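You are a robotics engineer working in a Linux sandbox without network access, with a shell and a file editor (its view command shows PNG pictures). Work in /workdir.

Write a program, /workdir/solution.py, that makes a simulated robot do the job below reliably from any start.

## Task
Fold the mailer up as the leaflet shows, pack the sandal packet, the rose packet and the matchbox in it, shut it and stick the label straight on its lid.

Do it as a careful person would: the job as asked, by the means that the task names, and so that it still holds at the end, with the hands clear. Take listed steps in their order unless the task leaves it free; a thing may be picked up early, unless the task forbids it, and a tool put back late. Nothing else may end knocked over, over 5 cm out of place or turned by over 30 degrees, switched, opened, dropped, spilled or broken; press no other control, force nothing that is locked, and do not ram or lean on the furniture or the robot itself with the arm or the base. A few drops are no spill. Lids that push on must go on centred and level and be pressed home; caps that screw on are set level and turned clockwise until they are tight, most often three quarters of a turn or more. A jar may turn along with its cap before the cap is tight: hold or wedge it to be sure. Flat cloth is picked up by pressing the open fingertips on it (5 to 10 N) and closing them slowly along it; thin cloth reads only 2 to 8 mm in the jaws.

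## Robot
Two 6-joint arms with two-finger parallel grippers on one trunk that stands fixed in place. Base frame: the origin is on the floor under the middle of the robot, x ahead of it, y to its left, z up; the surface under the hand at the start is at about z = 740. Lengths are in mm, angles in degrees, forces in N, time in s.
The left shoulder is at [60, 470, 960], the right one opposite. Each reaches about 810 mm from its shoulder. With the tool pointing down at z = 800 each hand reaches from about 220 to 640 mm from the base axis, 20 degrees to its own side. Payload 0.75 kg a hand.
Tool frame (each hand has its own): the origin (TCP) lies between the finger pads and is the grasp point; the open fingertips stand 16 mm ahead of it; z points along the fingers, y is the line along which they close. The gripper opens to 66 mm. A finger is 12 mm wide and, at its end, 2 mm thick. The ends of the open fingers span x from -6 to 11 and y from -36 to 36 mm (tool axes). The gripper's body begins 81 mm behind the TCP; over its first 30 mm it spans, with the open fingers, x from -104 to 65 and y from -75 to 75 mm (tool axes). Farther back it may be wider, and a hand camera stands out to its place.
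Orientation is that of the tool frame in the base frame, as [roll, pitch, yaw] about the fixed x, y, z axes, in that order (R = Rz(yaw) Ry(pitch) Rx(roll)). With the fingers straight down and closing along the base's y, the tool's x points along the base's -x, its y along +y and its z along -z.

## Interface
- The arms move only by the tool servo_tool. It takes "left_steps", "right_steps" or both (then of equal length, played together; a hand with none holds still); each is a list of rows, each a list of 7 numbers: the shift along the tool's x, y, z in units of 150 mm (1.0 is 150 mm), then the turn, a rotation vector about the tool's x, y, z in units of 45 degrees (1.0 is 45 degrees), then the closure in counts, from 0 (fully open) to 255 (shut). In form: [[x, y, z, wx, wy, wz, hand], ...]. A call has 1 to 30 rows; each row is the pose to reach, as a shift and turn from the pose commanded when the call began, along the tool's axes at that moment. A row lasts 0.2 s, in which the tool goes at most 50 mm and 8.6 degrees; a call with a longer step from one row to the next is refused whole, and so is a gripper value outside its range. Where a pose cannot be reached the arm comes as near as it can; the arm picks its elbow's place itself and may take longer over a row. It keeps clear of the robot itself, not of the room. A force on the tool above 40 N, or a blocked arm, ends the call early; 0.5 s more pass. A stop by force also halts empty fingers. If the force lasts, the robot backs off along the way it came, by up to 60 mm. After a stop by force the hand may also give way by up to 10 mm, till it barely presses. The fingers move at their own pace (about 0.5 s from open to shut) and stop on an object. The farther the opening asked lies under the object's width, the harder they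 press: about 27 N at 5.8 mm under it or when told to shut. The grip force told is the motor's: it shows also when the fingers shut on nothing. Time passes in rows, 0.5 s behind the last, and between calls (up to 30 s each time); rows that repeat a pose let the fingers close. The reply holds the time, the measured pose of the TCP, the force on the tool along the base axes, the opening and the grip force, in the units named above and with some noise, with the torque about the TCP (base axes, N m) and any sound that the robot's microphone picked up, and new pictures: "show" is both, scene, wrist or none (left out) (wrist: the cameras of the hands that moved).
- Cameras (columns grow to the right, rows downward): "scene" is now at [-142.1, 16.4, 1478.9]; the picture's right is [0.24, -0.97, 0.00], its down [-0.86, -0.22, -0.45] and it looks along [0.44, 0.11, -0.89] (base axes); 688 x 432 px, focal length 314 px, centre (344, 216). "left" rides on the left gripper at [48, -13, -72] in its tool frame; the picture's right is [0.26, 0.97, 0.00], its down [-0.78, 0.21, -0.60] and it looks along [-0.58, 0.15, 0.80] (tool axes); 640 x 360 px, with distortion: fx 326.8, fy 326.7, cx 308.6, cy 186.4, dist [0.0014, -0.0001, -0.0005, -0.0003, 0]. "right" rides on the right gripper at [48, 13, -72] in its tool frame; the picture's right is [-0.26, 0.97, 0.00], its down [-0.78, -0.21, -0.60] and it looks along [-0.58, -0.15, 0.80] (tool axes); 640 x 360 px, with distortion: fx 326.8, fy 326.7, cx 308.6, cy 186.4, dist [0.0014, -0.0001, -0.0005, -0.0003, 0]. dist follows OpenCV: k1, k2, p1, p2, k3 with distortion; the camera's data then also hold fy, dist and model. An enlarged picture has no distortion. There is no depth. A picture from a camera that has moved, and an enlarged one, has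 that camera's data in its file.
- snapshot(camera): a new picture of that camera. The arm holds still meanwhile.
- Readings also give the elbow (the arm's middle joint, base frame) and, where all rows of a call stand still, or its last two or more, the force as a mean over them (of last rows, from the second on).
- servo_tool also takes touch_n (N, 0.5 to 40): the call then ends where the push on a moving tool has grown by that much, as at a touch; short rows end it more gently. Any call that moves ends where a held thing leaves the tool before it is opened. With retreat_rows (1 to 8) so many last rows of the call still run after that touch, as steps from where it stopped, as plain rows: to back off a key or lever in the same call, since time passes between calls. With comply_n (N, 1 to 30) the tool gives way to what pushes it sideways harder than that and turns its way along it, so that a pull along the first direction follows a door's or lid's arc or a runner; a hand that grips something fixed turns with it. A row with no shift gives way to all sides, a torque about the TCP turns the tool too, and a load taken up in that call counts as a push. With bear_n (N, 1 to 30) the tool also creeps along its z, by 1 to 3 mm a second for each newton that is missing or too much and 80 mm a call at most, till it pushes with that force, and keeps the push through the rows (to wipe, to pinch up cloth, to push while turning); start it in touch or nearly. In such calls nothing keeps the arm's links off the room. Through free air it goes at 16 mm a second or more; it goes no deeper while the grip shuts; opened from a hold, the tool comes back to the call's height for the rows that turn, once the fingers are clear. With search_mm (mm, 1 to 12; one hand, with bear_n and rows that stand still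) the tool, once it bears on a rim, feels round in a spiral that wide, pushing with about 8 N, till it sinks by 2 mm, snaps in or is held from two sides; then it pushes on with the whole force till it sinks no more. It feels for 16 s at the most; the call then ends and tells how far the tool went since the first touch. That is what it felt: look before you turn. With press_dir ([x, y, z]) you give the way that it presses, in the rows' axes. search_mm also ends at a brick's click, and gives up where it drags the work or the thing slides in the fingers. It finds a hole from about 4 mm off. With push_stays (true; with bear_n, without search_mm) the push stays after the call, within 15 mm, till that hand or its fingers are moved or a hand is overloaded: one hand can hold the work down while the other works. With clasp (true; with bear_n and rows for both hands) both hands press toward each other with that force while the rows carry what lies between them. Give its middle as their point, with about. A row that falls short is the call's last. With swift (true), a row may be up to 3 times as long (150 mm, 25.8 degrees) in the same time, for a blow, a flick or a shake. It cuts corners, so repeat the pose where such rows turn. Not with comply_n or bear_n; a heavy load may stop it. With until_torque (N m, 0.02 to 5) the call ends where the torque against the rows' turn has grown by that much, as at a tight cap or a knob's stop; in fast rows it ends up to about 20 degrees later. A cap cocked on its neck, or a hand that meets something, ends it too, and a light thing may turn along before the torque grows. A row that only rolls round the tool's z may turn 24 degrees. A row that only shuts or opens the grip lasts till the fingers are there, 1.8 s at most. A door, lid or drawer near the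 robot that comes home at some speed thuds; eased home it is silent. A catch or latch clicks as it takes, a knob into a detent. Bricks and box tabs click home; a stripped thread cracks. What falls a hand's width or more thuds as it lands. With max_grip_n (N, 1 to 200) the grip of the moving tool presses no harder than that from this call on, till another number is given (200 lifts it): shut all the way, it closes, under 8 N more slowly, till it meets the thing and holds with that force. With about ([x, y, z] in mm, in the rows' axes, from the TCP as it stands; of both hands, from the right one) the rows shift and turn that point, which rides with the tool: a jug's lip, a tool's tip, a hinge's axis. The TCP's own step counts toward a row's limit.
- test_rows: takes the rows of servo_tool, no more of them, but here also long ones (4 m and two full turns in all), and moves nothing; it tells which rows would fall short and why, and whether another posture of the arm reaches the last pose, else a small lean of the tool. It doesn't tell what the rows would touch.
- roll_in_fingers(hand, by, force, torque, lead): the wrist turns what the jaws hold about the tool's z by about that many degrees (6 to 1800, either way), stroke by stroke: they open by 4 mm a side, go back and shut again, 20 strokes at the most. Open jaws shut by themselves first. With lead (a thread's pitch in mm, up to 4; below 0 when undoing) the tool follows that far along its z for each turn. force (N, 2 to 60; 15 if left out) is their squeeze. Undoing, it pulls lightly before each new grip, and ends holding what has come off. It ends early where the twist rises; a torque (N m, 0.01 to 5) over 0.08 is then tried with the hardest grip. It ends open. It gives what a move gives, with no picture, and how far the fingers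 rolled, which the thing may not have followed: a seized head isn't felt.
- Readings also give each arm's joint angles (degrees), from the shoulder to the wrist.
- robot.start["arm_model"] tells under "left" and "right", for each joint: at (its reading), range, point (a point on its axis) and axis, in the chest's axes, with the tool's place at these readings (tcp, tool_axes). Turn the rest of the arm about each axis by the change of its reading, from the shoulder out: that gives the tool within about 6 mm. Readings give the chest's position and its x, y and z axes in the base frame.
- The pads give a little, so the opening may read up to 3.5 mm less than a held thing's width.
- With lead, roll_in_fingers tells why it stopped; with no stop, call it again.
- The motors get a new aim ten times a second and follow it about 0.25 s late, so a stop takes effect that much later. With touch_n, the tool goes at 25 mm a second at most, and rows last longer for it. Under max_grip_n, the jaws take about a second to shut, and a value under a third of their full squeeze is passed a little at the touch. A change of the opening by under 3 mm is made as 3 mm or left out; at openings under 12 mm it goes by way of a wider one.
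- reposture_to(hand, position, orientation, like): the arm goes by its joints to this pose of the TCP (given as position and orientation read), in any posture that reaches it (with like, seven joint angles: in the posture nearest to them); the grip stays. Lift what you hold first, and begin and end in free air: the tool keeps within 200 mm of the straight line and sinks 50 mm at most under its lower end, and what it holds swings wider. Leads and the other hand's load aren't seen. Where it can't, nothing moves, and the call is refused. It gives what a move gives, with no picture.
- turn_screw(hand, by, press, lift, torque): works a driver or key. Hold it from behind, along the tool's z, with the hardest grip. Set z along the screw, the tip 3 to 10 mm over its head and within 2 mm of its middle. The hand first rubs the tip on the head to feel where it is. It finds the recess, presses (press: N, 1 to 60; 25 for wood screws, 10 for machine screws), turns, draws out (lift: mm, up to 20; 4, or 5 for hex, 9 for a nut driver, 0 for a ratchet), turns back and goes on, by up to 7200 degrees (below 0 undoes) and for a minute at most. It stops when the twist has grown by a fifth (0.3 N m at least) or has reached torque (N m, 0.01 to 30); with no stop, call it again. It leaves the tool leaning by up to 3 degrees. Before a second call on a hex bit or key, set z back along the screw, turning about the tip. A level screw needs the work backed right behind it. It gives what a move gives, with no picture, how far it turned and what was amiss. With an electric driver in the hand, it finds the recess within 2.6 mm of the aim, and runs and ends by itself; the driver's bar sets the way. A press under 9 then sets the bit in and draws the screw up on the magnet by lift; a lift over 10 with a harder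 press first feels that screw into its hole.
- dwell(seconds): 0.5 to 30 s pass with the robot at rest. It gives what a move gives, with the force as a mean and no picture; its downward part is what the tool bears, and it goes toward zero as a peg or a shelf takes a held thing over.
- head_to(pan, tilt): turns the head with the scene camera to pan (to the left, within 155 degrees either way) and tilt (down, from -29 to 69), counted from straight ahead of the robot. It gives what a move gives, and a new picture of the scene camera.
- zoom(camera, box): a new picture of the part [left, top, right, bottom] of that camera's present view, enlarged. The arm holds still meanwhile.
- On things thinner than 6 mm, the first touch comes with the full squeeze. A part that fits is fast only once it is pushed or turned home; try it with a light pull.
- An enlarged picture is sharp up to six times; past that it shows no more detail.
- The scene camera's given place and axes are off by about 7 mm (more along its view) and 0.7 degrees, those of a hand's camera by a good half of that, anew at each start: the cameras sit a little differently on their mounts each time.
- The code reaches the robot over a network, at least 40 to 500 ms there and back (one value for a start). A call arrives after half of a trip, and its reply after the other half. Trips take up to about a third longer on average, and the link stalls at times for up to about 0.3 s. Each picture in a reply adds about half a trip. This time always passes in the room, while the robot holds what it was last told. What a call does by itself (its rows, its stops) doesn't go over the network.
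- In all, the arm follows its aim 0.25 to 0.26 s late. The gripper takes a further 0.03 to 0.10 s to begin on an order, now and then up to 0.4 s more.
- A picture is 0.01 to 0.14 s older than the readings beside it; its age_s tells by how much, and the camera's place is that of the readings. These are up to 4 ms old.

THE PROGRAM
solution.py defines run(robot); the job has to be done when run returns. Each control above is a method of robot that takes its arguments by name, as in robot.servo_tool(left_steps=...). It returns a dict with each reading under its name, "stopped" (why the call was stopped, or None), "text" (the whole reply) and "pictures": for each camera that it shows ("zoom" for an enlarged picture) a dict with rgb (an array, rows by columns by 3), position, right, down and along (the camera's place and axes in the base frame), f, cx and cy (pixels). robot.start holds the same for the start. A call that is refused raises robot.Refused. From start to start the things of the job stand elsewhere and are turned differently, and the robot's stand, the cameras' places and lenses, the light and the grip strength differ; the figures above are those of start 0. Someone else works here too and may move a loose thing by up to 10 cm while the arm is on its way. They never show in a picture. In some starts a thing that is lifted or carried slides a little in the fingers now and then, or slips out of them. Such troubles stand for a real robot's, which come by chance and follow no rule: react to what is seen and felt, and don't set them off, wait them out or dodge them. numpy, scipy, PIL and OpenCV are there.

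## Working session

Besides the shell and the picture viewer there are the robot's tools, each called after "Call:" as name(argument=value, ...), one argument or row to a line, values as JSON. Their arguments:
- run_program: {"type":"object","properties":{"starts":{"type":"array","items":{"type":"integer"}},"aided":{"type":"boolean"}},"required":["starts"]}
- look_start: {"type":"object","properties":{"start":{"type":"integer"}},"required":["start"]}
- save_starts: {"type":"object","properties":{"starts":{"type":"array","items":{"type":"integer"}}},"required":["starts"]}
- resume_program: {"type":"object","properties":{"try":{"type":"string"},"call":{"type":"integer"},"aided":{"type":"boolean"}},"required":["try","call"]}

Start 0 reads:
clock: 0.0
left_position: [340.6, 91.0, 1014.7]
left_orientation: [179.2, -0.5, 179.7]
left_wrist_force: [0.3, -0.4, -0.9]
left_ft_torque: [0.04, 0.03, -0.02]
left_opening: 65.9
left_grasp_force: 0.1
left_joint angles: [53.5, 23.7, 0.0, 65.6, 0.0, 91.7, 53.2]
left_elbow: [164.3, 329.0, 1211.0]
right_position: [353.2, -221.4, 1005.4]
right_orientation: [-179.6, -0.7, -179.8]
right_wrist_force: [-0.3, -0.3, -0.1]
right_ft_torque: [-0.03, 0.03, 0.03]
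right_opening: 65.9
right_grasp_force: 0.1
right_joint angles: [40.2, 6.1, 0.0, 92.9, 0.2, 81.8, 39.9]
right_elbow: [128.9, -411.0, 1252.0]
chest position: [0.0, -0.2, 959.9]
chest axes: [[1.0, -0.0002, 0.0], [0.0002, 1.0, 0.0], [0.0, 0.0, 1.0]]
head pan, tilt: [14.1, 62.9]
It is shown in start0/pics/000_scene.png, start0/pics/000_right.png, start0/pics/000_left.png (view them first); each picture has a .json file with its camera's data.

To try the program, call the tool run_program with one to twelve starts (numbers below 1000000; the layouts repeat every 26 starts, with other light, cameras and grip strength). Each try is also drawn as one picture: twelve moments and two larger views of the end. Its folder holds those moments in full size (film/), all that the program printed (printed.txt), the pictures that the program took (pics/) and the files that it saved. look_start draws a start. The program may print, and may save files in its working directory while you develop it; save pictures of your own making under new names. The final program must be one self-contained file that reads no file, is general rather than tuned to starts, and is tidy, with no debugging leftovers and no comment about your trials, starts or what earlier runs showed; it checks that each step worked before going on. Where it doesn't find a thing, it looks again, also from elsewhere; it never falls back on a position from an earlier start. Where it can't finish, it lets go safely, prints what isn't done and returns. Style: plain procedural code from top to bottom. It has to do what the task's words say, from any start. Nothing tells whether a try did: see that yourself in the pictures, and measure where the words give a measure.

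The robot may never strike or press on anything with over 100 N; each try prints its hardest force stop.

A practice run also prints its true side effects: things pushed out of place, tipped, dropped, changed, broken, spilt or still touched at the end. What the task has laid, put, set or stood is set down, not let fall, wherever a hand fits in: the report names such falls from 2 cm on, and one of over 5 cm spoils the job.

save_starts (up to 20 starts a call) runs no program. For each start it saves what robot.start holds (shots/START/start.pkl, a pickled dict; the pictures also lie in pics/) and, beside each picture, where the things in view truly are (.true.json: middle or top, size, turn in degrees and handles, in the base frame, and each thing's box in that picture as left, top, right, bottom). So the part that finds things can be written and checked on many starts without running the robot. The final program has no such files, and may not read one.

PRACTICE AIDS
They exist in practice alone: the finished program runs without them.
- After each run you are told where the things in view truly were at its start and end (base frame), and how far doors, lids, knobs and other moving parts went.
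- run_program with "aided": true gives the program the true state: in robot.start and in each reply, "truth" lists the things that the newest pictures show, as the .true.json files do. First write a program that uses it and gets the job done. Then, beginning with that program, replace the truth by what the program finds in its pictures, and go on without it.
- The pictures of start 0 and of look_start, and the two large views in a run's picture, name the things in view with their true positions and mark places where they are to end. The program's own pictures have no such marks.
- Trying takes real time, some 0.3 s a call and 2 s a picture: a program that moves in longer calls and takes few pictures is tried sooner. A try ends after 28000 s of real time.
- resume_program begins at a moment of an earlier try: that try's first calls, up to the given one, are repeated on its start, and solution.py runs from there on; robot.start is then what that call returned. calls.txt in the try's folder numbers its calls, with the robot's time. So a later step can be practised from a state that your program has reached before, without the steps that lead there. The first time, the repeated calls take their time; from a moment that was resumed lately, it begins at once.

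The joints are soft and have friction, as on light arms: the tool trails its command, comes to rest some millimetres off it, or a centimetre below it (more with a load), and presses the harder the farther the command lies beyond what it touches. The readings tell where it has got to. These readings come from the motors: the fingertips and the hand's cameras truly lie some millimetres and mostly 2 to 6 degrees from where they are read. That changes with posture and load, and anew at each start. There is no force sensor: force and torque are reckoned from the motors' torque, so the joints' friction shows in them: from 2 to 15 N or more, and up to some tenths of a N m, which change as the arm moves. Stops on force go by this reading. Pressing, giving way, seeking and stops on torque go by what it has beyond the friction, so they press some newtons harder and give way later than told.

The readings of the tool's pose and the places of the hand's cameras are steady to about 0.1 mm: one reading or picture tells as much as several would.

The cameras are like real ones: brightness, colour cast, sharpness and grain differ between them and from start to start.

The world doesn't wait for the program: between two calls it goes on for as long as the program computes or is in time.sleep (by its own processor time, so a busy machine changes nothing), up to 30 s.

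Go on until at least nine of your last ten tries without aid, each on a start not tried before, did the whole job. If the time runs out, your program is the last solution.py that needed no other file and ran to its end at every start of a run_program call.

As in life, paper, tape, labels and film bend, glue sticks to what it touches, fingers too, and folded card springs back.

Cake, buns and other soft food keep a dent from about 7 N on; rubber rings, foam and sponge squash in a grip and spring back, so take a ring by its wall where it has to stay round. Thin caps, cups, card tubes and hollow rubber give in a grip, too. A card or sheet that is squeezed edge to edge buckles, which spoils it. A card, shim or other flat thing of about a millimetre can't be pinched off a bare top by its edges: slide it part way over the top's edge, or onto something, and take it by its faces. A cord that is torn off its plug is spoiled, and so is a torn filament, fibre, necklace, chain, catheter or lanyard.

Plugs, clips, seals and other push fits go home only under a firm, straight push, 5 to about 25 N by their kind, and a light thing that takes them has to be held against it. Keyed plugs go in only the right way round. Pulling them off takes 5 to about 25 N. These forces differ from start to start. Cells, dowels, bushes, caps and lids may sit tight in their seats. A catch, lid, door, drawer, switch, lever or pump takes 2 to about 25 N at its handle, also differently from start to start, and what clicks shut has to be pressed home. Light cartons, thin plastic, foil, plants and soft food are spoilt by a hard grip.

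```bash
cd /workdir && ls -laR . | head -50 && cat start0/pics/*.json && nproc && free -g && python3 -V
```

```text
.:
total 16
drwxr-xr-x  4 agent agent 4096 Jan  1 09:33 .
drwxr-xr-x 22 root  root  4096 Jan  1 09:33 ..
drwxr-xr-x  2 agent agent 4096 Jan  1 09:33 pics
drwxr-xr-x  3 agent agent 4096 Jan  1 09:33 start0

./pics:
total 8
drwxr-xr-x 2 agent agent 4096 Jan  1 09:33 .
drwxr-xr-x 4 agent agent 4096 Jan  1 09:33 ..

./start0:
total 12
drwxr-xr-x 3 agent agent 4096 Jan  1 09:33 .
drwxr-xr-x 4 agent agent 4096 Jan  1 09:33 ..
drwxr-xr-x 2 agent agent 4096 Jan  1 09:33 pics

./start0/pics:
total 1044
drwxr-xr-x 2 agent agent   4096 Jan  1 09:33 .
drwxr-xr-x 3 agent agent   4096 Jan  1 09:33 ..
-rw-r--r-- 1 agent agent    274 Jan  1  1970 000_left.json
-rw-r--r-- 1 agent agent 367112 Jan  1  1970 000_left.png
-rw-r--r-- 1 agent agent    275 Jan  1  1970 000_right.json
-rw-r--r-- 1 agent agent 309659 Jan  1  1970 000_right.png
-rw-r--r-- 1 agent agent    194 Jan  1  1970 000_scene.json
-rw-r--r-- 1 agent agent 367186 Jan  1  1970 000_scene.png
{"position": [293.1, 77.0, 1087.9], "right": [-0.2511, 0.9678, 0.0157], "down": [0.782, 0.1933, 0.5925], "along": [0.5704, 0.1611, -0.8054], "f": 326.8, "cx": 308.6, "cy": 186.4, "fy": 326.7, "dist": [0.0014, -0.0001, -0.0005, -0.0003, 0], "model": "radial", "age_s": 0.026}{"position": [306.8, -208.2, 1078.2], "right": [0.2533, 0.9673, -0.01], "down": [0.7831, -0.199, 0.5893], "along": [0.568, -0.1572, -0.8079], "f": 326.8, "cx": 308.6, "cy": 186.4, "fy": 326.7, "dist": [0.0014, -0.0001, -0.0005, -0.0003, 0], "model": "radial", "age_s": 0.024}{"position": [-142.1, 16.4, 1478.9], "right": [0.2441, -0.9698, 0.0], "down": [-0.8636, -0.2174, -0.4549], "along": [0.4411, 0.111, -0.8905], "f": 314.2, "cx": 344.0, "cy": 216.0, "age_s":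 0.02}2
               total        used        free      shared  buff/cache   available
Mem:               3           0           3           0           0           3
Swap:              0           0           0
Python 3.13.15
```

View /workdir/start0/pics/000_scene.png

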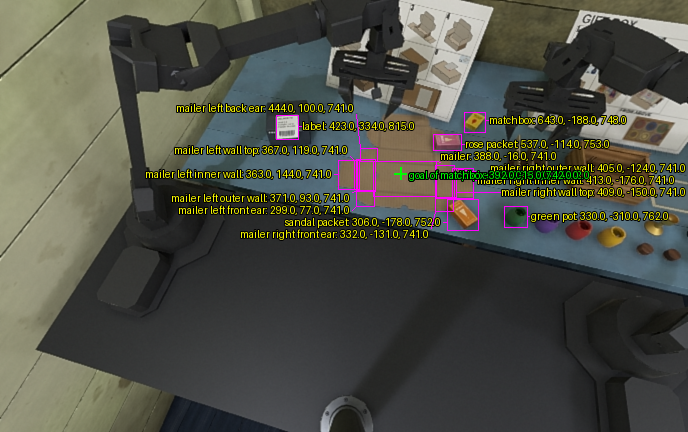

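View /workdir/start0/pics/000_right.png

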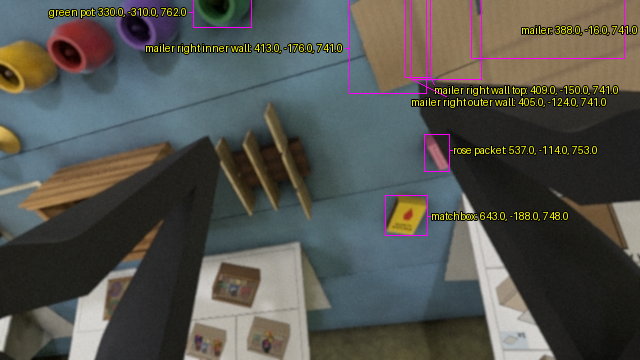

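View /workdir/start0/pics/000_left.png

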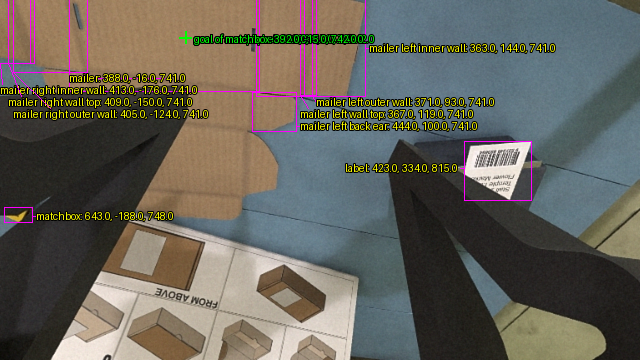

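Call:
save_starts(
  starts=[0,1,2,3,4,5,6,7,8,9,10,11,12],
)

```text
shots/0: start.pkl, pics/000_scene.true.json, pics/000_right.true.json, pics/000_left.true.json
shots/1: start.pkl, pics/000_scene.true.json, pics/000_right.true.json, pics/000_left.true.json
shots/2: start.pkl, pics/000_scene.true.json, pics/000_right.true.json, pics/000_left.true.json
shots/3: start.pkl, pics/000_scene.true.json, pics/000_right.true.json, pics/000_left.true.json
shots/4: start.pkl, pics/000_scene.true.json, pics/000_right.true.json, pics/000_left.true.json
shots/5: start.pkl, pics/000_scene.true.json, pics/000_right.true.json, pics/000_left.true.json
shots/6: start.pkl, pics/000_scene.true.json, pics/000_right.true.json, pics/000_left.true.json
shots/7: start.pkl, pics/000_scene.true.json, pics/000_right.true.json, pics/000_left.true.json
shots/8: start.pkl, pics/000_scene.true.json, pics/000_right.true.json, pics/000_left.true.json
shots/9: start.pkl, pics/000_scene.true.json, pics/000_right.true.json, pics/000_left.true.json
shots/10: start.pkl, pics/000_scene.true.json, pics/000_right.true.json, pics/000_left.true.json
shots/11: start.pkl, pics/000_scene.true.json, pics/000_right.true.json, pics/000_left.true.json
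shots/12: start.pkl, pics/000_scene.true.json, pics/000_right.true.json, pics/000_left.true.json
```

```bash
cd /workdir && ls -R shots/0 && cat shots/0/pics/000_scene.true.json && python3 -c "
import pickle
d=pickle.load(open('shots/0/start.pkl','rb'))
for k,v in d.items():
    if k=='pictures':
        for kk,vv in v.items(): print(kk,{a:(b if a!='rgb' else b.shape) for a,b in vv.items()})
    else: print(k,':',v)
"; pip list 2>/dev/null
```

```text
shots/0:
pics
start.pkl

shots/0/pics:
000_left.json
000_left.png
000_left.true.json
000_right.json
000_right.png
000_right.true.json
000_scene.json
000_scene.png
000_scene.true.json
{"time_s": 0.0, "things": [{"name": "mailer", "centre": [388.0, -16.0, 741.0], "size": [171.0, 102.0, 2.0], "yaw": -81.0, "tilt": 0, "foot_top_z": [740.0, 742.0], "box": [373, 161, 436, 196]}, {"name": "sandal packet", "centre": [306.0, -178.0, 752.0], "size": [38.0, 70.0, 22.0], "yaw": 137.0, "tilt": 2, "foot_top_z": [740.0, 764.0], "box": [447, 199, 478, 230]}, {"name": "mailer inside", "top": [392.0, -15.0, 742.0], "size": [132.0, 76.0], "yaw": -81.0}, {"name": "rose packet", "centre": [537.0, -114.0, 753.0], "size": [38.0, 70.0, 22.0], "yaw": -162.0, "tilt": 2, "foot_top_z": [740.0, 765.0], "box": [433, 134, 461, 150]}, {"name": "matchbox", "centre": [643.0, -188.0, 748.0], "size": [37.0, 56.0, 17.0], "yaw": 65.0, "tilt": 0, "foot_top_z": [740.0, 757.0], "box": [464, 112, 485, 132]}, {"name": "label", "centre": [423.0, 334.0, 815.0], "size": [60.0, 80.0, 0.0], "yaw": -70.0, "tilt": 0, "foot_top_z": [815.0, 816.0], "box": [276, 115, 298, 139]}, {"name": "green pot", "centre": [330.0, -310.0, 762.0], "size": [44.0, 44.0, 44.0], "yaw": -90.0, "tilt": 0, "foot_top_z": [740.0, 784.0], "box": [504, 206, 527, 227]}, {"name": "mailer right inner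 wall", "centre": [413.0, -176.0, 741.0], "handles": [[416.0, -191.0, 741.0]], "moves": "turns", "axis": [-0.99, -0.16, 0.0], "pivot": [410.0, -153.0, 741.0], "now": 0.0, "shut_open": [90.0, 0.0], "box": [454, 168, 473, 198]}, {"name": "mailer left outer wall", "centre": [371.0, 93.0, 741.0], "moves": "turns", "axis": [0.99, 0.16, 0.0], "pivot": [375.0, 69.0, 741.0], "now": -0.0, "shut_open": [90.0, 0.0], "box": [356, 159, 375, 191]}, {"name": "mailer left wall top", "centre": [367.0, 119.0, 741.0], "moves": "turns", "axis": [0.99, 0.16, 0.0], "pivot": [368.0, 116.0, 741.0], "now": -0.0, "shut_open": [90.0, 0.0], "box": [354, 160, 359, 189]}, {"name": "mailer left front ear", "centre": [299.0, 77.0, 741.0], "handles": [[301.0, 94.0, 741.0]], "moves": "turns", "axis": [0.99, 0.16, 0.0], "pivot": [301.0, 55.0, 741.0], "now": -0.0, "shut_open": [90.0, 0.0], "box": [356, 190, 374, 206]}, {"name": "mailer right wall top", "centre": [409.0, -150.0, 741.0], "moves": "turns", "axis": [-0.99, -0.16, 0.0], "pivot": [409.0, -148.0, 741.0], "now": 0.0, "shut_open": [90.0, 0.0], "box": [452, 168, 456, 197]}, {"name": "mailer left inner wall", "centre": [363.0, 144.0, 741.0], "handles": [[361.0, 160.0, 741.0]], "moves": "turns", "axis": [0.99, 0.16, 0.0], "pivot": [367.0, 121.0, 741.0], "now": -0.0, "shut_open": [90.0, 0.0], "box": [338, 160, 357, 189]}, {"name": "mailer right front ear", "centre": [332.0, -131.0, 741.0], "handles": [[339.0, -147.0, 741.0]], "moves": "turns", "axis": [-0.99, -0.16, 0.0], "pivot": [327.0, -110.0, 741.0], "now": -0.0, "shut_open": [90.0, 0.0], "box": [435, 197, 453, 211]}, {"name": "mailer right outer wall", "centre": [405.0, -124.0, 741.0], "moves": "turns", "axis": [-0.99, -0.16, 0.0], "pivot": [402.0, -100.0, 741.0], "now": 0.0, "shut_open": [90.0, 0.0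], "box": [435, 165, 454, 198]}, {"name": "mailer left back ear", "centre": [444.0, 100.0, 741.0], "handles": [[438.0, 116.0, 741.0]], "moves": "turns", "axis": [0.99, 0.16, 0.0], "pivot": [450.0, 78.0, 741.0], "now": 0.0, "shut_open": [90.0, 0.0], "box": [360, 148, 377, 161]}]}stopped : None
text : clock: 0.0
left_position: [340.6, 91.0, 1014.7]
left_orientation: [179.2, -0.5, 179.7]
left_wrist_force: [0.3, -0.4, -0.9]
left_ft_torque: [0.04, 0.03, -0.02]
left_opening: 65.9
left_grasp_force: 0.1
left_joint angles: [53.5, 23.7, 0.0, 65.6, 0.0, 91.7, 53.2]
left_elbow: [164.3, 329.0, 1211.0]
right_position: [353.2, -221.4, 1005.4]
right_orientation: [-179.6, -0.7, -179.8]
right_wrist_force: [-0.3, -0.3, -0.1]
right_ft_torque: [-0.03, 0.03, 0.03]
right_opening: 65.9
right_grasp_force: 0.1
right_joint angles: [40.2, 6.1, 0.0, 92.9, 0.2, 81.8, 39.9]
right_elbow: [128.9, -411.0, 1252.0]
chest position: [0.0, -0.2, 959.9]
chest axes: [[1.0, -0.0002, 0.0], [0.0002, 1.0, 0.0], [0.0, 0.0, 1.0]]
head pan, tilt: [14.1, 62.9]
clock : 0.0
left_position : [340.6, 91.0, 1014.7]
left_orientation : [179.2, -0.5, 179.7]
left_wrist_force : [0.3, -0.4, -0.9]
left_ft_torque : [0.04, 0.03, -0.02]
left_opening : 65.9
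left_grasp_force : 0.1
left_joint angles : [53.5, 23.7, 0.0, 65.6, 0.0, 91.7, 53.2]
left_elbow : [164.3, 329.0, 1211.0]
right_position : [353.2, -221.4, 1005.4]
right_orientation : [-179.6, -0.7, -179.8]
right_wrist_force : [-0.3, -0.3, -0.1]
right_ft_torque : [-0.03, 0.03, 0.03]
right_opening : 65.9
right_grasp_force : 0.1
right_joint angles : [40.2, 6.1, 0.0, 92.9, 0.2, 81.8, 39.9]
right_elbow : [128.9, -411.0, 1252.0]
chest position : [0.0, -0.2, 959.9]
chest axes : [[1.0, -0.0002, 0.0], [0.0002, 1.0, 0.0], [0.0, 0.0, 1.0]]
head pan, tilt : [14.1, 62.9]
scene {'position': array([-142.1,   16.4, 1478.9]), 'right': array([ 0.2441, -0.9698,  0.    ]), 'down': array([-0.8636, -0.2174, -0.4549]), 'along': array([ 0.4411,  0.111 , -0.8905]), 'f': 314.2, 'cx': 344.0, 'cy': 216.0, 'age_s': 0.02, 'rgb': (432, 688, 3)}
right {'position': array([ 306.8, -208.2, 1078.2]), 'right': array([ 0.2533,  0.9673, -0.01  ]), 'down': array([ 0.7831, -0.199 ,  0.5893]), 'along': array([ 0.568 , -0.1572, -0.8079]), 'f': 326.8, 'cx': 308.6, 'cy': 186.4, 'fy': 326.7, 'dist': array([ 0.0014, -0.0001, -0.0005, -0.0003,  0.    ]), 'model': 'radial', 'age_s': 0.024, 'rgb': (360, 640, 3)}
left {'position': array([ 293.1,   77. , 1087.9]), 'right': array([-0.2511,  0.9678,  0.0157]), 'down': array([0.782 , 0.1933, 0.5925]), 'along': array([ 0.5704,  0.1611, -0.8054]), 'f': 326.8, 'cx': 308.6, 'cy': 186.4, 'fy': 326.7, 'dist': array([ 0.0014, -0.0001, -0.0005, -0.0003,  0.    ]), 'model': 'radial', 'age_s': 0.026, 'rgb': (360, 640, 3)}
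arm_model : {'left': {'at': [53.48, 23.68, 0.0, 65.61, -0.02, 91.71, 53.18], 'range': [[-175.0, 175.0], [-104.0, 70.0], [0.0, 0.0], [2.0, 178.0], [-175.0, 175.0], [-105.0, 126.0], [-175.0, 175.0]], 'point': [[60.0, 470.0, -48.0], [60.0, 470.0, 0.0], [60.0, 470.0, 0.0], [164.2, 329.4, 250.8], [283.2, 168.6, 253.3], [342.7, 88.3, 254.5], [341.6, 89.8, 149.8]], 'axis': [[0.0, 0.0, -1.0], [0.8036, 0.5951, 0.0], [0.0, 0.0, 0.0], [0.8036, 0.5951, 0.0], [-0.5951, 0.8036, -0.0124], [0.8036, 0.5951, 0.0003], [0.0101, -0.0142, 0.9998]], 'slides': [False, False, False, False, False, False, False], 'tcp': [340.7, 91.1, 54.8], 'tool_axes': [[-0.9999, 0.0044, 0.0094], [0.0045, 0.9999, 0.0141], [-0.0093, 0.0142, -0.9999]]}, 'right': {'at': [40.22, 6.08, 0.0, 92.9, 0.16, 81.84, 39.94], 'range': [[-175.0, 175.0], [-104.0, 70.0], [0.0, 0.0], [2.0, 178.0], [-175.0, 175.0], [-105.0, 126.0], [-175.0, 175.0]], 'point': [[60.0, -470.0, -48.1], [60.0, -470.0, 0.0], [60.0, -470.0, 0.0], [129.5, -411.3, 292.0], [280.3, -283.7, 260.8], [355.7, -219.9, 245.2], [354.4, -220.6, 140.5]], 'axis': [[0.0, 0.0, 1.0], [-0.6458, 0.7635, 0.0], [0.0, 0.0, 0.0], [-0.6458, 0.7635, 0.0], [0.7542, 0.6379, -0.156], [-0.6454, 0.7638, 0.0028], [-0.0127, -0.007, -0.9999]], 'slides': [False, False, False, False, False, False, False], 'tcp': [353.3, -221.3, 45.5], 'tool_axes': [[-0.9999, -0.0037, 0.0119], [-0.0038, 1.0, -0.007], [-0.0119, -0.007, -0.9999]]}}
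```

Call:
save_starts(
  starts=[13,14,15,16,17,18,19,20,21,22,23,24,25],
)

```text
shots/13: start.pkl, pics/000_scene.true.json, pics/000_right.true.json, pics/000_left.true.json
shots/14: start.pkl, pics/000_scene.true.json, pics/000_right.true.json, pics/000_left.true.json
shots/15: start.pkl, pics/000_scene.true.json, pics/000_right.true.json, pics/000_left.true.json
shots/16: start.pkl, pics/000_scene.true.json, pics/000_right.true.json, pics/000_left.true.json
shots/17: start.pkl, pics/000_scene.true.json, pics/000_right.true.json, pics/000_left.true.json
shots/18: start.pkl, pics/000_scene.true.json, pics/000_right.true.json, pics/000_left.true.json
shots/19: start.pkl, pics/000_scene.true.json, pics/000_right.true.json, pics/000_left.true.json
shots/20: start.pkl, pics/000_scene.true.json, pics/000_right.true.json, pics/000_left.true.json
shots/21: start.pkl, pics/000_scene.true.json, pics/000_right.true.json, pics/000_left.true.json
shots/22: start.pkl, pics/000_scene.true.json, pics/000_right.true.json, pics/000_left.true.json
shots/23: start.pkl, pics/000_scene.true.json, pics/000_right.true.json, pics/000_left.true.json
shots/24: start.pkl, pics/000_scene.true.json, pics/000_right.true.json, pics/000_left.true.json
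shots/25: start.pkl, pics/000_scene.true.json, pics/000_right.true.json, pics/000_left.true.json
```

```bash
cd /workdir && python3 -c "
import numpy, scipy, cv2, PIL; print(numpy.__version__, scipy.__version__, cv2.__version__, PIL.__version__)
try:
    import matplotlib; print('mpl')
except Exception as e: print(e)
"
mkdir -p dev view
cat > dev/mont.py <<'E'
import pickle, numpy as np, cv2, json
for part in range(3):
    ims=[]
    for s in range(part*9,min(26,part*9+9)):
        d=pickle.load(open(f'shots/{s}/start.pkl','rb'))
        im=d['pictures']['scene']['rgb'][:,:,::-1].copy()
        cv2.putText(im,str(s),(10,420),0,1,(0,255,255),2)
        ims.append(im)
    while len(ims)<9: ims.append(ims[0]*0)
    cv2.imwrite(f'view/m{part}.png',np.vstack([np.hstack(ims[i*3:i*3+3]) for i in range(3)]))
for s in range(26):
    T={}
    for c in ['scene','left','right']:
        for t in json.load(open(f'shots/{s}/pics/000_{c}.true.json'))['things']: T[t['name']]=t
    print(s, ' | '.join(f"{n}: {T[n].get('centre',T[n].get('top'))} {T[n].get('yaw')} {T[n].get('size')}" for n in T if 'wall' not in n and 'ear' not in n and 'inside' not in n))
E
python3 dev/mont.py
```

```text
2.3.5 1.16.1 4.12.0 12.3.0
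No module named 'matplotlib'
0 mailer: [388.0, -16.0, 741.0] -81.0 [171.0, 102.0, 2.0] | sandal packet: [306.0, -178.0, 752.0] 137.0 [38.0, 70.0, 22.0] | rose packet: [537.0, -114.0, 753.0] -162.0 [38.0, 70.0, 22.0] | matchbox: [643.0, -188.0, 748.0] 65.0 [37.0, 56.0, 17.0] | label: [423.0, 334.0, 815.0] -70.0 [60.0, 80.0, 0.0] | green pot: [330.0, -310.0, 762.0] -90.0 [44.0, 44.0, 44.0]
1 mailer: [351.0, -5.0, 741.0] -79.0 [171.0, 102.0, 2.0] | sandal packet: [302.0, -263.0, 751.0] 172.0 [38.0, 70.0, 22.0] | rose packet: [577.0, -246.0, 751.0] 127.0 [38.0, 70.0, 22.0] | matchbox: [412.0, -234.0, 748.0] 70.0 [37.0, 56.0, 17.0] | label: [487.0, 286.0, 815.0] -90.0 [60.0, 80.0, 0.0] | mailer left lid wing: [480.0, 117.0, 741.0] None None | mailer lid: [497.0, 23.0, 741.0] None None
2 mailer: [366.0, -54.0, 741.0] -87.0 [171.0, 102.0, 2.0] | sandal packet: [540.0, -158.0, 753.0] -65.0 [38.0, 70.0, 22.0] | rose packet: [653.0, -235.0, 751.0] -170.0 [38.0, 70.0, 22.0] | matchbox: [364.0, -218.0, 750.0] -77.0 [37.0, 56.0, 17.0] | label: [405.0, 278.0, 815.0] -60.0 [60.0, 80.0, 0.0] | mailer left lid wing: [511.0, 50.0, 741.0] None None
3 mailer: [392.0, 21.0, 741.0] -67.0 [171.0, 102.0, 2.0] | sandal packet: [364.0, -253.0, 751.0] 87.0 [38.0, 70.0, 22.0] | rose packet: [384.0, -176.0, 751.0] 101.0 [38.0, 70.0, 22.0] | matchbox: [561.0, -167.0, 748.0] -162.0 [37.0, 56.0, 17.0] | label: [497.0, 280.0, 815.0] -115.0 [60.0, 80.0, 0.0] | green pot: [280.0, -310.0, 762.0] -90.0 [44.0, 44.0, 44.0] | long divider: [465.0, -309.0, 761.0] 0.0 [155.0, 3.0, 34.0] | short divider: [465.0, -345.0, 761.0] 0.0 [102.0, 3.0, 34.0]
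4 mailer: [314.0, -67.0, 741.0] -91.0 [171.0, 102.0, 2.0] | sandal packet: [472.0, -190.0, 753.0] -9.0 [38.0, 70.0, 22.0] | rose packet: [578.0, -178.0, 751.0] 37.0 [38.0, 70.0, 22.0] | matchbox: [307.0, -228.0, 750.0] 164.0 [37.0, 56.0, 17.0] | label: [390.0, 281.0, 815.0] -100.0 [60.0, 80.0, 0.0] | green pot: [330.0, -360.0, 762.0] -90.0 [44.0, 44.0, 44.0] | mailer left lid wing: [466.0, 26.0, 741.0] None None | label feeder: [432.0, 274.0, 777.0] -100.0 [120.0, 118.0, 75.0]
5 mailer: [343.0, 91.0, 741.0] -120.0 [171.0, 102.0, 2.0] | sandal packet: [479.0, -108.0, 752.0] 119.0 [38.0, 70.0, 22.0] | rose packet: [387.0, -233.0, 751.0] -77.0 [38.0, 70.0, 22.0] | matchbox: [577.0, -73.0, 748.0] -25.0 [37.0, 56.0, 17.0] | label: [464.0, 267.0, 815.0] -53.0 [60.0, 80.0, 0.0] | long divider: [465.0, -309.0, 761.0] 0.0 [155.0, 3.0, 34.0] | green pot: [280.0, -310.0, 762.0] -90.0 [44.0, 44.0, 44.0] | mailer right lid wing: [425.0, -67.0, 741.0] None None | short divider: [465.0, -381.0, 761.0] 0.0 [102.0, 3.0, 34.0] | purple pot: [280.0, -386.0, 762.0] -90.0 [44.0, 44.0, 44.0]
6 mailer: [382.0, 90.0, 741.0] 20.0 [171.0, 102.0, 2.0] | sandal packet: [494.0, -81.0, 751.0] 177.0 [38.0, 70.0, 22.0] | rose packet: [574.0, -190.0, 751.0] 76.0 [38.0, 70.0, 22.0] | matchbox: [570.0, 10.0, 748.0] -131.0 [37.0, 56.0, 17.0] | label: [451.0, 284.0, 815.0] -86.0 [60.0, 80.0, 0.0] | mailer lid: [331.0, 230.0, 741.0] None None | mailer left lid wing: [241.0, 199.0, 741.0] None None | mailer tuck flap: [308.0, 296.0, 741.0] None None
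7 mailer: [372.0, 41.0, 741.0] -100.0 [171.0, 102.0, 2.0] | sandal packet: [483.0, -224.0, 751.0] -105.0 [38.0, 70.0, 22.0] | rose packet: [542.0, -129.0, 751.0] 152.0 [38.0, 70.0, 22.0] | matchbox: [354.0, -236.0, 748.0] 0.0 [37.0, 56.0, 17.0] | label: [436.0, 347.0, 815.0] -108.0 [60.0, 80.0, 0.0]
8 mailer: [361.0, -50.0, 741.0] -79.0 [171.0, 102.0, 2.0] | sandal packet: [467.0, -224.0, 752.0] -68.0 [38.0, 70.0, 22.0] | rose packet: [339.0, -234.0, 753.0] -78.0 [38.0, 70.0, 22.0] | matchbox: [556.0, -241.0, 748.0] 75.0 [37.0, 56.0, 17.0] | label: [392.0, 276.0, 815.0] -85.0 [60.0, 80.0, 0.0] | green pot: [330.0, -360.0, 762.0] -90.0 [44.0, 44.0, 44.0] | long divider: [515.0, -359.0, 761.0] 0.0 [155.0, 3.0, 34.0] | purple pot: [330.0, -436.0, 762.0] -90.0 [44.0, 44.0, 44.0]
9 mailer: [399.0, 142.0, 741.0] -82.0 [171.0, 102.0, 2.0] | sandal packet: [310.0, -178.0, 751.0] -123.0 [38.0, 70.0, 22.0] | rose packet: [558.0, -181.0, 751.0] -111.0 [38.0, 70.0, 22.0] | matchbox: [427.0, -143.0, 748.0] -55.0 [37.0, 56.0, 17.0] | label: [577.0, 327.0, 815.0] -78.0 [60.0, 80.0, 0.0] | green pot: [330.0, -260.0, 762.0] -90.0 [44.0, 44.0, 44.0]
10 mailer: [299.0, -30.0, 741.0] -98.0 [171.0, 102.0, 2.0] | sandal packet: [283.0, -205.0, 753.0] -24.0 [38.0, 70.0, 22.0] | rose packet: [452.0, -231.0, 751.0] -25.0 [38.0, 70.0, 22.0] | matchbox: [447.0, -134.0, 750.0] -178.0 [37.0, 56.0, 17.0] | label: [328.0, 343.0, 815.0] -84.0 [60.0, 80.0, 0.0] | mailer left lid wing: [462.0, 41.0, 741.0] None None | mailer lid: [446.0, -52.0, 741.0] None None | mailer tuck flap: [516.0, -63.0, 741.0] None None
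11 mailer: [335.0, -21.0, 741.0] -87.0 [171.0, 102.0, 2.0] | sandal packet: [312.0, -226.0, 752.0] 90.0 [38.0, 70.0, 22.0] | rose packet: [556.0, -267.0, 751.0] -161.0 [38.0, 70.0, 22.0] | matchbox: [446.0, -226.0, 748.0] -148.0 [37.0, 56.0, 17.0] | label: [460.0, 257.0, 815.0] -60.0 [60.0, 80.0, 0.0] | long divider: [465.0, -359.0, 761.0] 0.0 [155.0, 3.0, 34.0] | short divider: [465.0, -431.0, 761.0] 0.0 [102.0, 3.0, 34.0] | green pot: [280.0, -360.0, 762.0] -90.0 [44.0, 44.0, 44.0] | purple pot: [280.0, -436.0, 762.0] -90.0 [44.0, 44.0, 44.0] | red pot: [280.0, -512.0, 762.0] -90.0 [44.0, 44.0, 44.0] | gift box: [465.0, -590.0, 777.0] -90.0 [174.0, 121.0, 75.0]
12 mailer: [312.0, 28.0, 741.0] -87.0 [171.0, 102.0, 2.0] | sandal packet: [412.0, -249.0, 751.0] 112.0 [38.0, 70.0, 22.0] | rose packet: [581.0, -121.0, 751.0] -92.0 [38.0, 70.0, 22.0] | matchbox: [523.0, -226.0, 748.0] 5.0 [37.0, 56.0, 17.0] | label: [427.0, 208.0, 815.0] -62.0 [60.0, 80.0, 0.0] | mailer right lid wing: [467.0, -60.0, 741.0] None None
13 mailer: [345.0, -61.0, 741.0] -97.0 [171.0, 102.0, 2.0] | sandal packet: [479.0, -261.0, 751.0] 126.0 [38.0, 70.0, 22.0] | rose packet: [578.0, -277.0, 751.0] -85.0 [38.0, 70.0, 22.0] | matchbox: [311.0, -288.0, 748.0] -100.0 [37.0, 56.0, 17.0] | label: [575.0, 231.0, 815.0] -82.0 [60.0, 80.0, 0.0] | green pot: [330.0, -360.0, 762.0] -90.0 [44.0, 44.0, 44.0] | mailer right lid wing: [483.0, -173.0, 741.0] None None
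14 mailer: [415.0, 103.0, 741.0] -64.0 [171.0, 102.0, 2.0] | sandal packet: [559.0, -76.0, 751.0] -147.0 [38.0, 70.0, 22.0] | rose packet: [451.0, -138.0, 751.0] 48.0 [38.0, 70.0, 22.0] | matchbox: [628.0, -171.0, 748.0] -71.0 [37.0, 56.0, 17.0] | label: [472.0, 377.0, 815.0] -85.0 [60.0, 80.0, 0.0] | green pot: [380.0, -260.0, 762.0] -90.0 [44.0, 44.0, 44.0]
15 mailer: [345.0, -67.0, 741.0] -83.0 [171.0, 102.0, 2.0] | sandal packet: [293.0, -270.0, 751.0] 75.0 [38.0, 70.0, 22.0] | rose packet: [572.0, -287.0, 751.0] 156.0 [38.0, 70.0, 22.0] | matchbox: [617.0, -169.0, 748.0] -15.0 [37.0, 56.0, 17.0] | label: [476.0, 267.0, 815.0] -113.0 [60.0, 80.0, 0.0] | green pot: [330.0, -360.0, 762.0] -90.0 [44.0, 44.0, 44.0]
16 mailer: [355.0, -1.0, 741.0] -90.0 [171.0, 102.0, 2.0] | sandal packet: [400.0, -175.0, 753.0] 66.0 [38.0, 70.0, 22.0] | rose packet: [493.0, -201.0, 751.0] 85.0 [38.0, 70.0, 22.0] | matchbox: [536.0, -114.0, 750.0] -117.0 [37.0, 56.0, 17.0] | label: [435.0, 296.0, 815.0] -66.0 [60.0, 80.0, 0.0]
17 mailer: [365.0, 45.0, 741.0] -108.0 [171.0, 102.0, 2.0] | sandal packet: [401.0, -292.0, 751.0] -110.0 [38.0, 70.0, 22.0] | rose packet: [527.0, -187.0, 751.0] -82.0 [38.0, 70.0, 22.0] | matchbox: [507.0, -274.0, 748.0] 158.0 [37.0, 56.0, 17.0] | label: [520.0, 212.0, 815.0] -70.0 [60.0, 80.0, 0.0]
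18 mailer: [375.0, 5.0, 741.0] -97.0 [171.0, 102.0, 2.0] | sandal packet: [611.0, -150.0, 751.0] -151.0 [38.0, 70.0, 22.0] | rose packet: [499.0, -248.0, 751.0] -91.0 [38.0, 70.0, 22.0] | matchbox: [535.0, -180.0, 748.0] 167.0 [37.0, 56.0, 17.0] | label: [558.0, 251.0, 815.0] -70.0 [60.0, 80.0, 0.0] | green pot: [380.0, -310.0, 762.0] -90.0 [44.0, 44.0, 44.0]
19 mailer: [345.0, 42.0, 741.0] -100.0 [171.0, 102.0, 2.0] | sandal packet: [566.0, -199.0, 751.0] -134.0 [38.0, 70.0, 22.0] | rose packet: [373.0, -222.0, 751.0] -84.0 [38.0, 70.0, 22.0] | matchbox: [458.0, -123.0, 750.0] 130.0 [37.0, 56.0, 17.0] | label: [515.0, 259.0, 815.0] -92.0 [60.0, 80.0, 0.0] | long divider: [465.0, -309.0, 761.0] 0.0 [155.0, 3.0, 34.0] | short divider: [465.0, -381.0, 761.0] 0.0 [102.0, 3.0, 34.0] | mailer left lid wing: [510.0, 109.0, 741.0] None None
20 mailer: [372.0, 30.0, 741.0] -71.0 [171.0, 102.0, 2.0] | sandal packet: [525.0, -155.0, 751.0] 57.0 [38.0, 70.0, 22.0] | rose packet: [367.0, -259.0, 751.0] -143.0 [38.0, 70.0, 22.0] | matchbox: [569.0, -264.0, 748.0] 27.0 [37.0, 56.0, 17.0] | label: [536.0, 237.0, 815.0] -58.0 [60.0, 80.0, 0.0] | green pot: [330.0, -360.0, 762.0] -90.0 [44.0, 44.0, 44.0]
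21 mailer: [370.0, -58.0, 741.0] -113.0 [171.0, 102.0, 2.0] | sandal packet: [301.0, -259.0, 752.0] -174.0 [38.0, 70.0, 22.0] | rose packet: [573.0, -302.0, 751.0] -129.0 [38.0, 70.0, 22.0] | matchbox: [449.0, -275.0, 748.0] -99.0 [37.0, 56.0, 17.0] | label: [450.0, 303.0, 815.0] -121.0 [60.0, 80.0, 0.0] | mailer right lid wing: [472.0, -205.0, 741.0] None None | green pot: [330.0, -360.0, 762.0] -90.0 [44.0, 44.0, 44.0] | long divider: [515.0, -359.0, 761.0] 0.0 [155.0, 3.0, 34.0]
22 mailer: [369.0, -80.0, 741.0] -60.0 [171.0, 102.0, 2.0] | sandal packet: [448.0, -285.0, 752.0] -29.0 [38.0, 70.0, 22.0] | rose packet: [610.0, -262.0, 751.0] 65.0 [38.0, 70.0, 22.0] | matchbox: [585.0, -174.0, 748.0] -148.0 [37.0, 56.0, 17.0] | label: [485.0, 236.0, 815.0] -65.0 [60.0, 80.0, 0.0] | green pot: [330.0, -360.0, 762.0] -90.0 [44.0, 44.0, 44.0] | purple pot: [330.0, -436.0, 762.0] -90.0 [44.0, 44.0, 44.0] | long divider: [515.0, -359.0, 761.0] 0.0 [155.0, 3.0, 34.0] | short divider: [515.0, -395.0, 761.0] 0.0 [102.0, 3.0, 34.0]
23 mailer: [340.0, -29.0, 741.0] -73.0 [171.0, 102.0, 2.0] | sandal packet: [526.0, -180.0, 751.0] -156.0 [38.0, 70.0, 22.0] | rose packet: [399.0, -293.0, 751.0] 88.0 [38.0, 70.0, 22.0] | matchbox: [606.0, -294.0, 748.0] -179.0 [37.0, 56.0, 17.0] | label: [432.0, 255.0, 815.0] -75.0 [60.0, 80.0, 0.0] | green pot: [330.0, -360.0, 762.0] -90.0 [44.0, 44.0, 44.0] | long divider: [515.0, -359.0, 761.0] 0.0 [155.0, 3.0, 34.0] | short divider: [515.0, -431.0, 761.0] 0.0 [102.0, 3.0, 34.0] | purple pot: [330.0, -436.0, 762.0] -90.0 [44.0, 44.0, 44.0] | red pot: [330.0, -512.0, 762.0] -90.0 [44.0, 44.0, 44.0]
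24 mailer: [342.0, 25.0, 741.0] -106.0 [171.0, 102.0, 2.0] | sandal packet: [346.0, -201.0, 751.0] 8.0 [38.0, 70.0, 22.0] | rose packet: [484.0, -230.0, 751.0] -3.0 [38.0, 70.0, 22.0] | matchbox: [591.0, -184.0, 748.0] -176.0 [37.0, 56.0, 17.0] | label: [455.0, 322.0, 815.0] -103.0 [60.0, 80.0, 0.0]
25 mailer: [285.0, -38.0, 741.0] -95.0 [171.0, 102.0, 2.0] | sandal packet: [535.0, -177.0, 751.0] -136.0 [38.0, 70.0, 22.0] | rose packet: [392.0, -228.0, 751.0] -119.0 [38.0, 70.0, 22.0] | matchbox: [534.0, -264.0, 748.0] 166.0 [37.0, 56.0, 17.0] | label: [436.0, 224.0, 815.0] -72.0 [60.0, 80.0, 0.0] | mailer left lid wing: [443.0, 44.0, 741.0] None None | mailer lid: [433.0, -51.0, 741.0] None None | long divider: [465.0, -359.0, 761.0] 0.0 [155.0, 3.0, 34.0]
```

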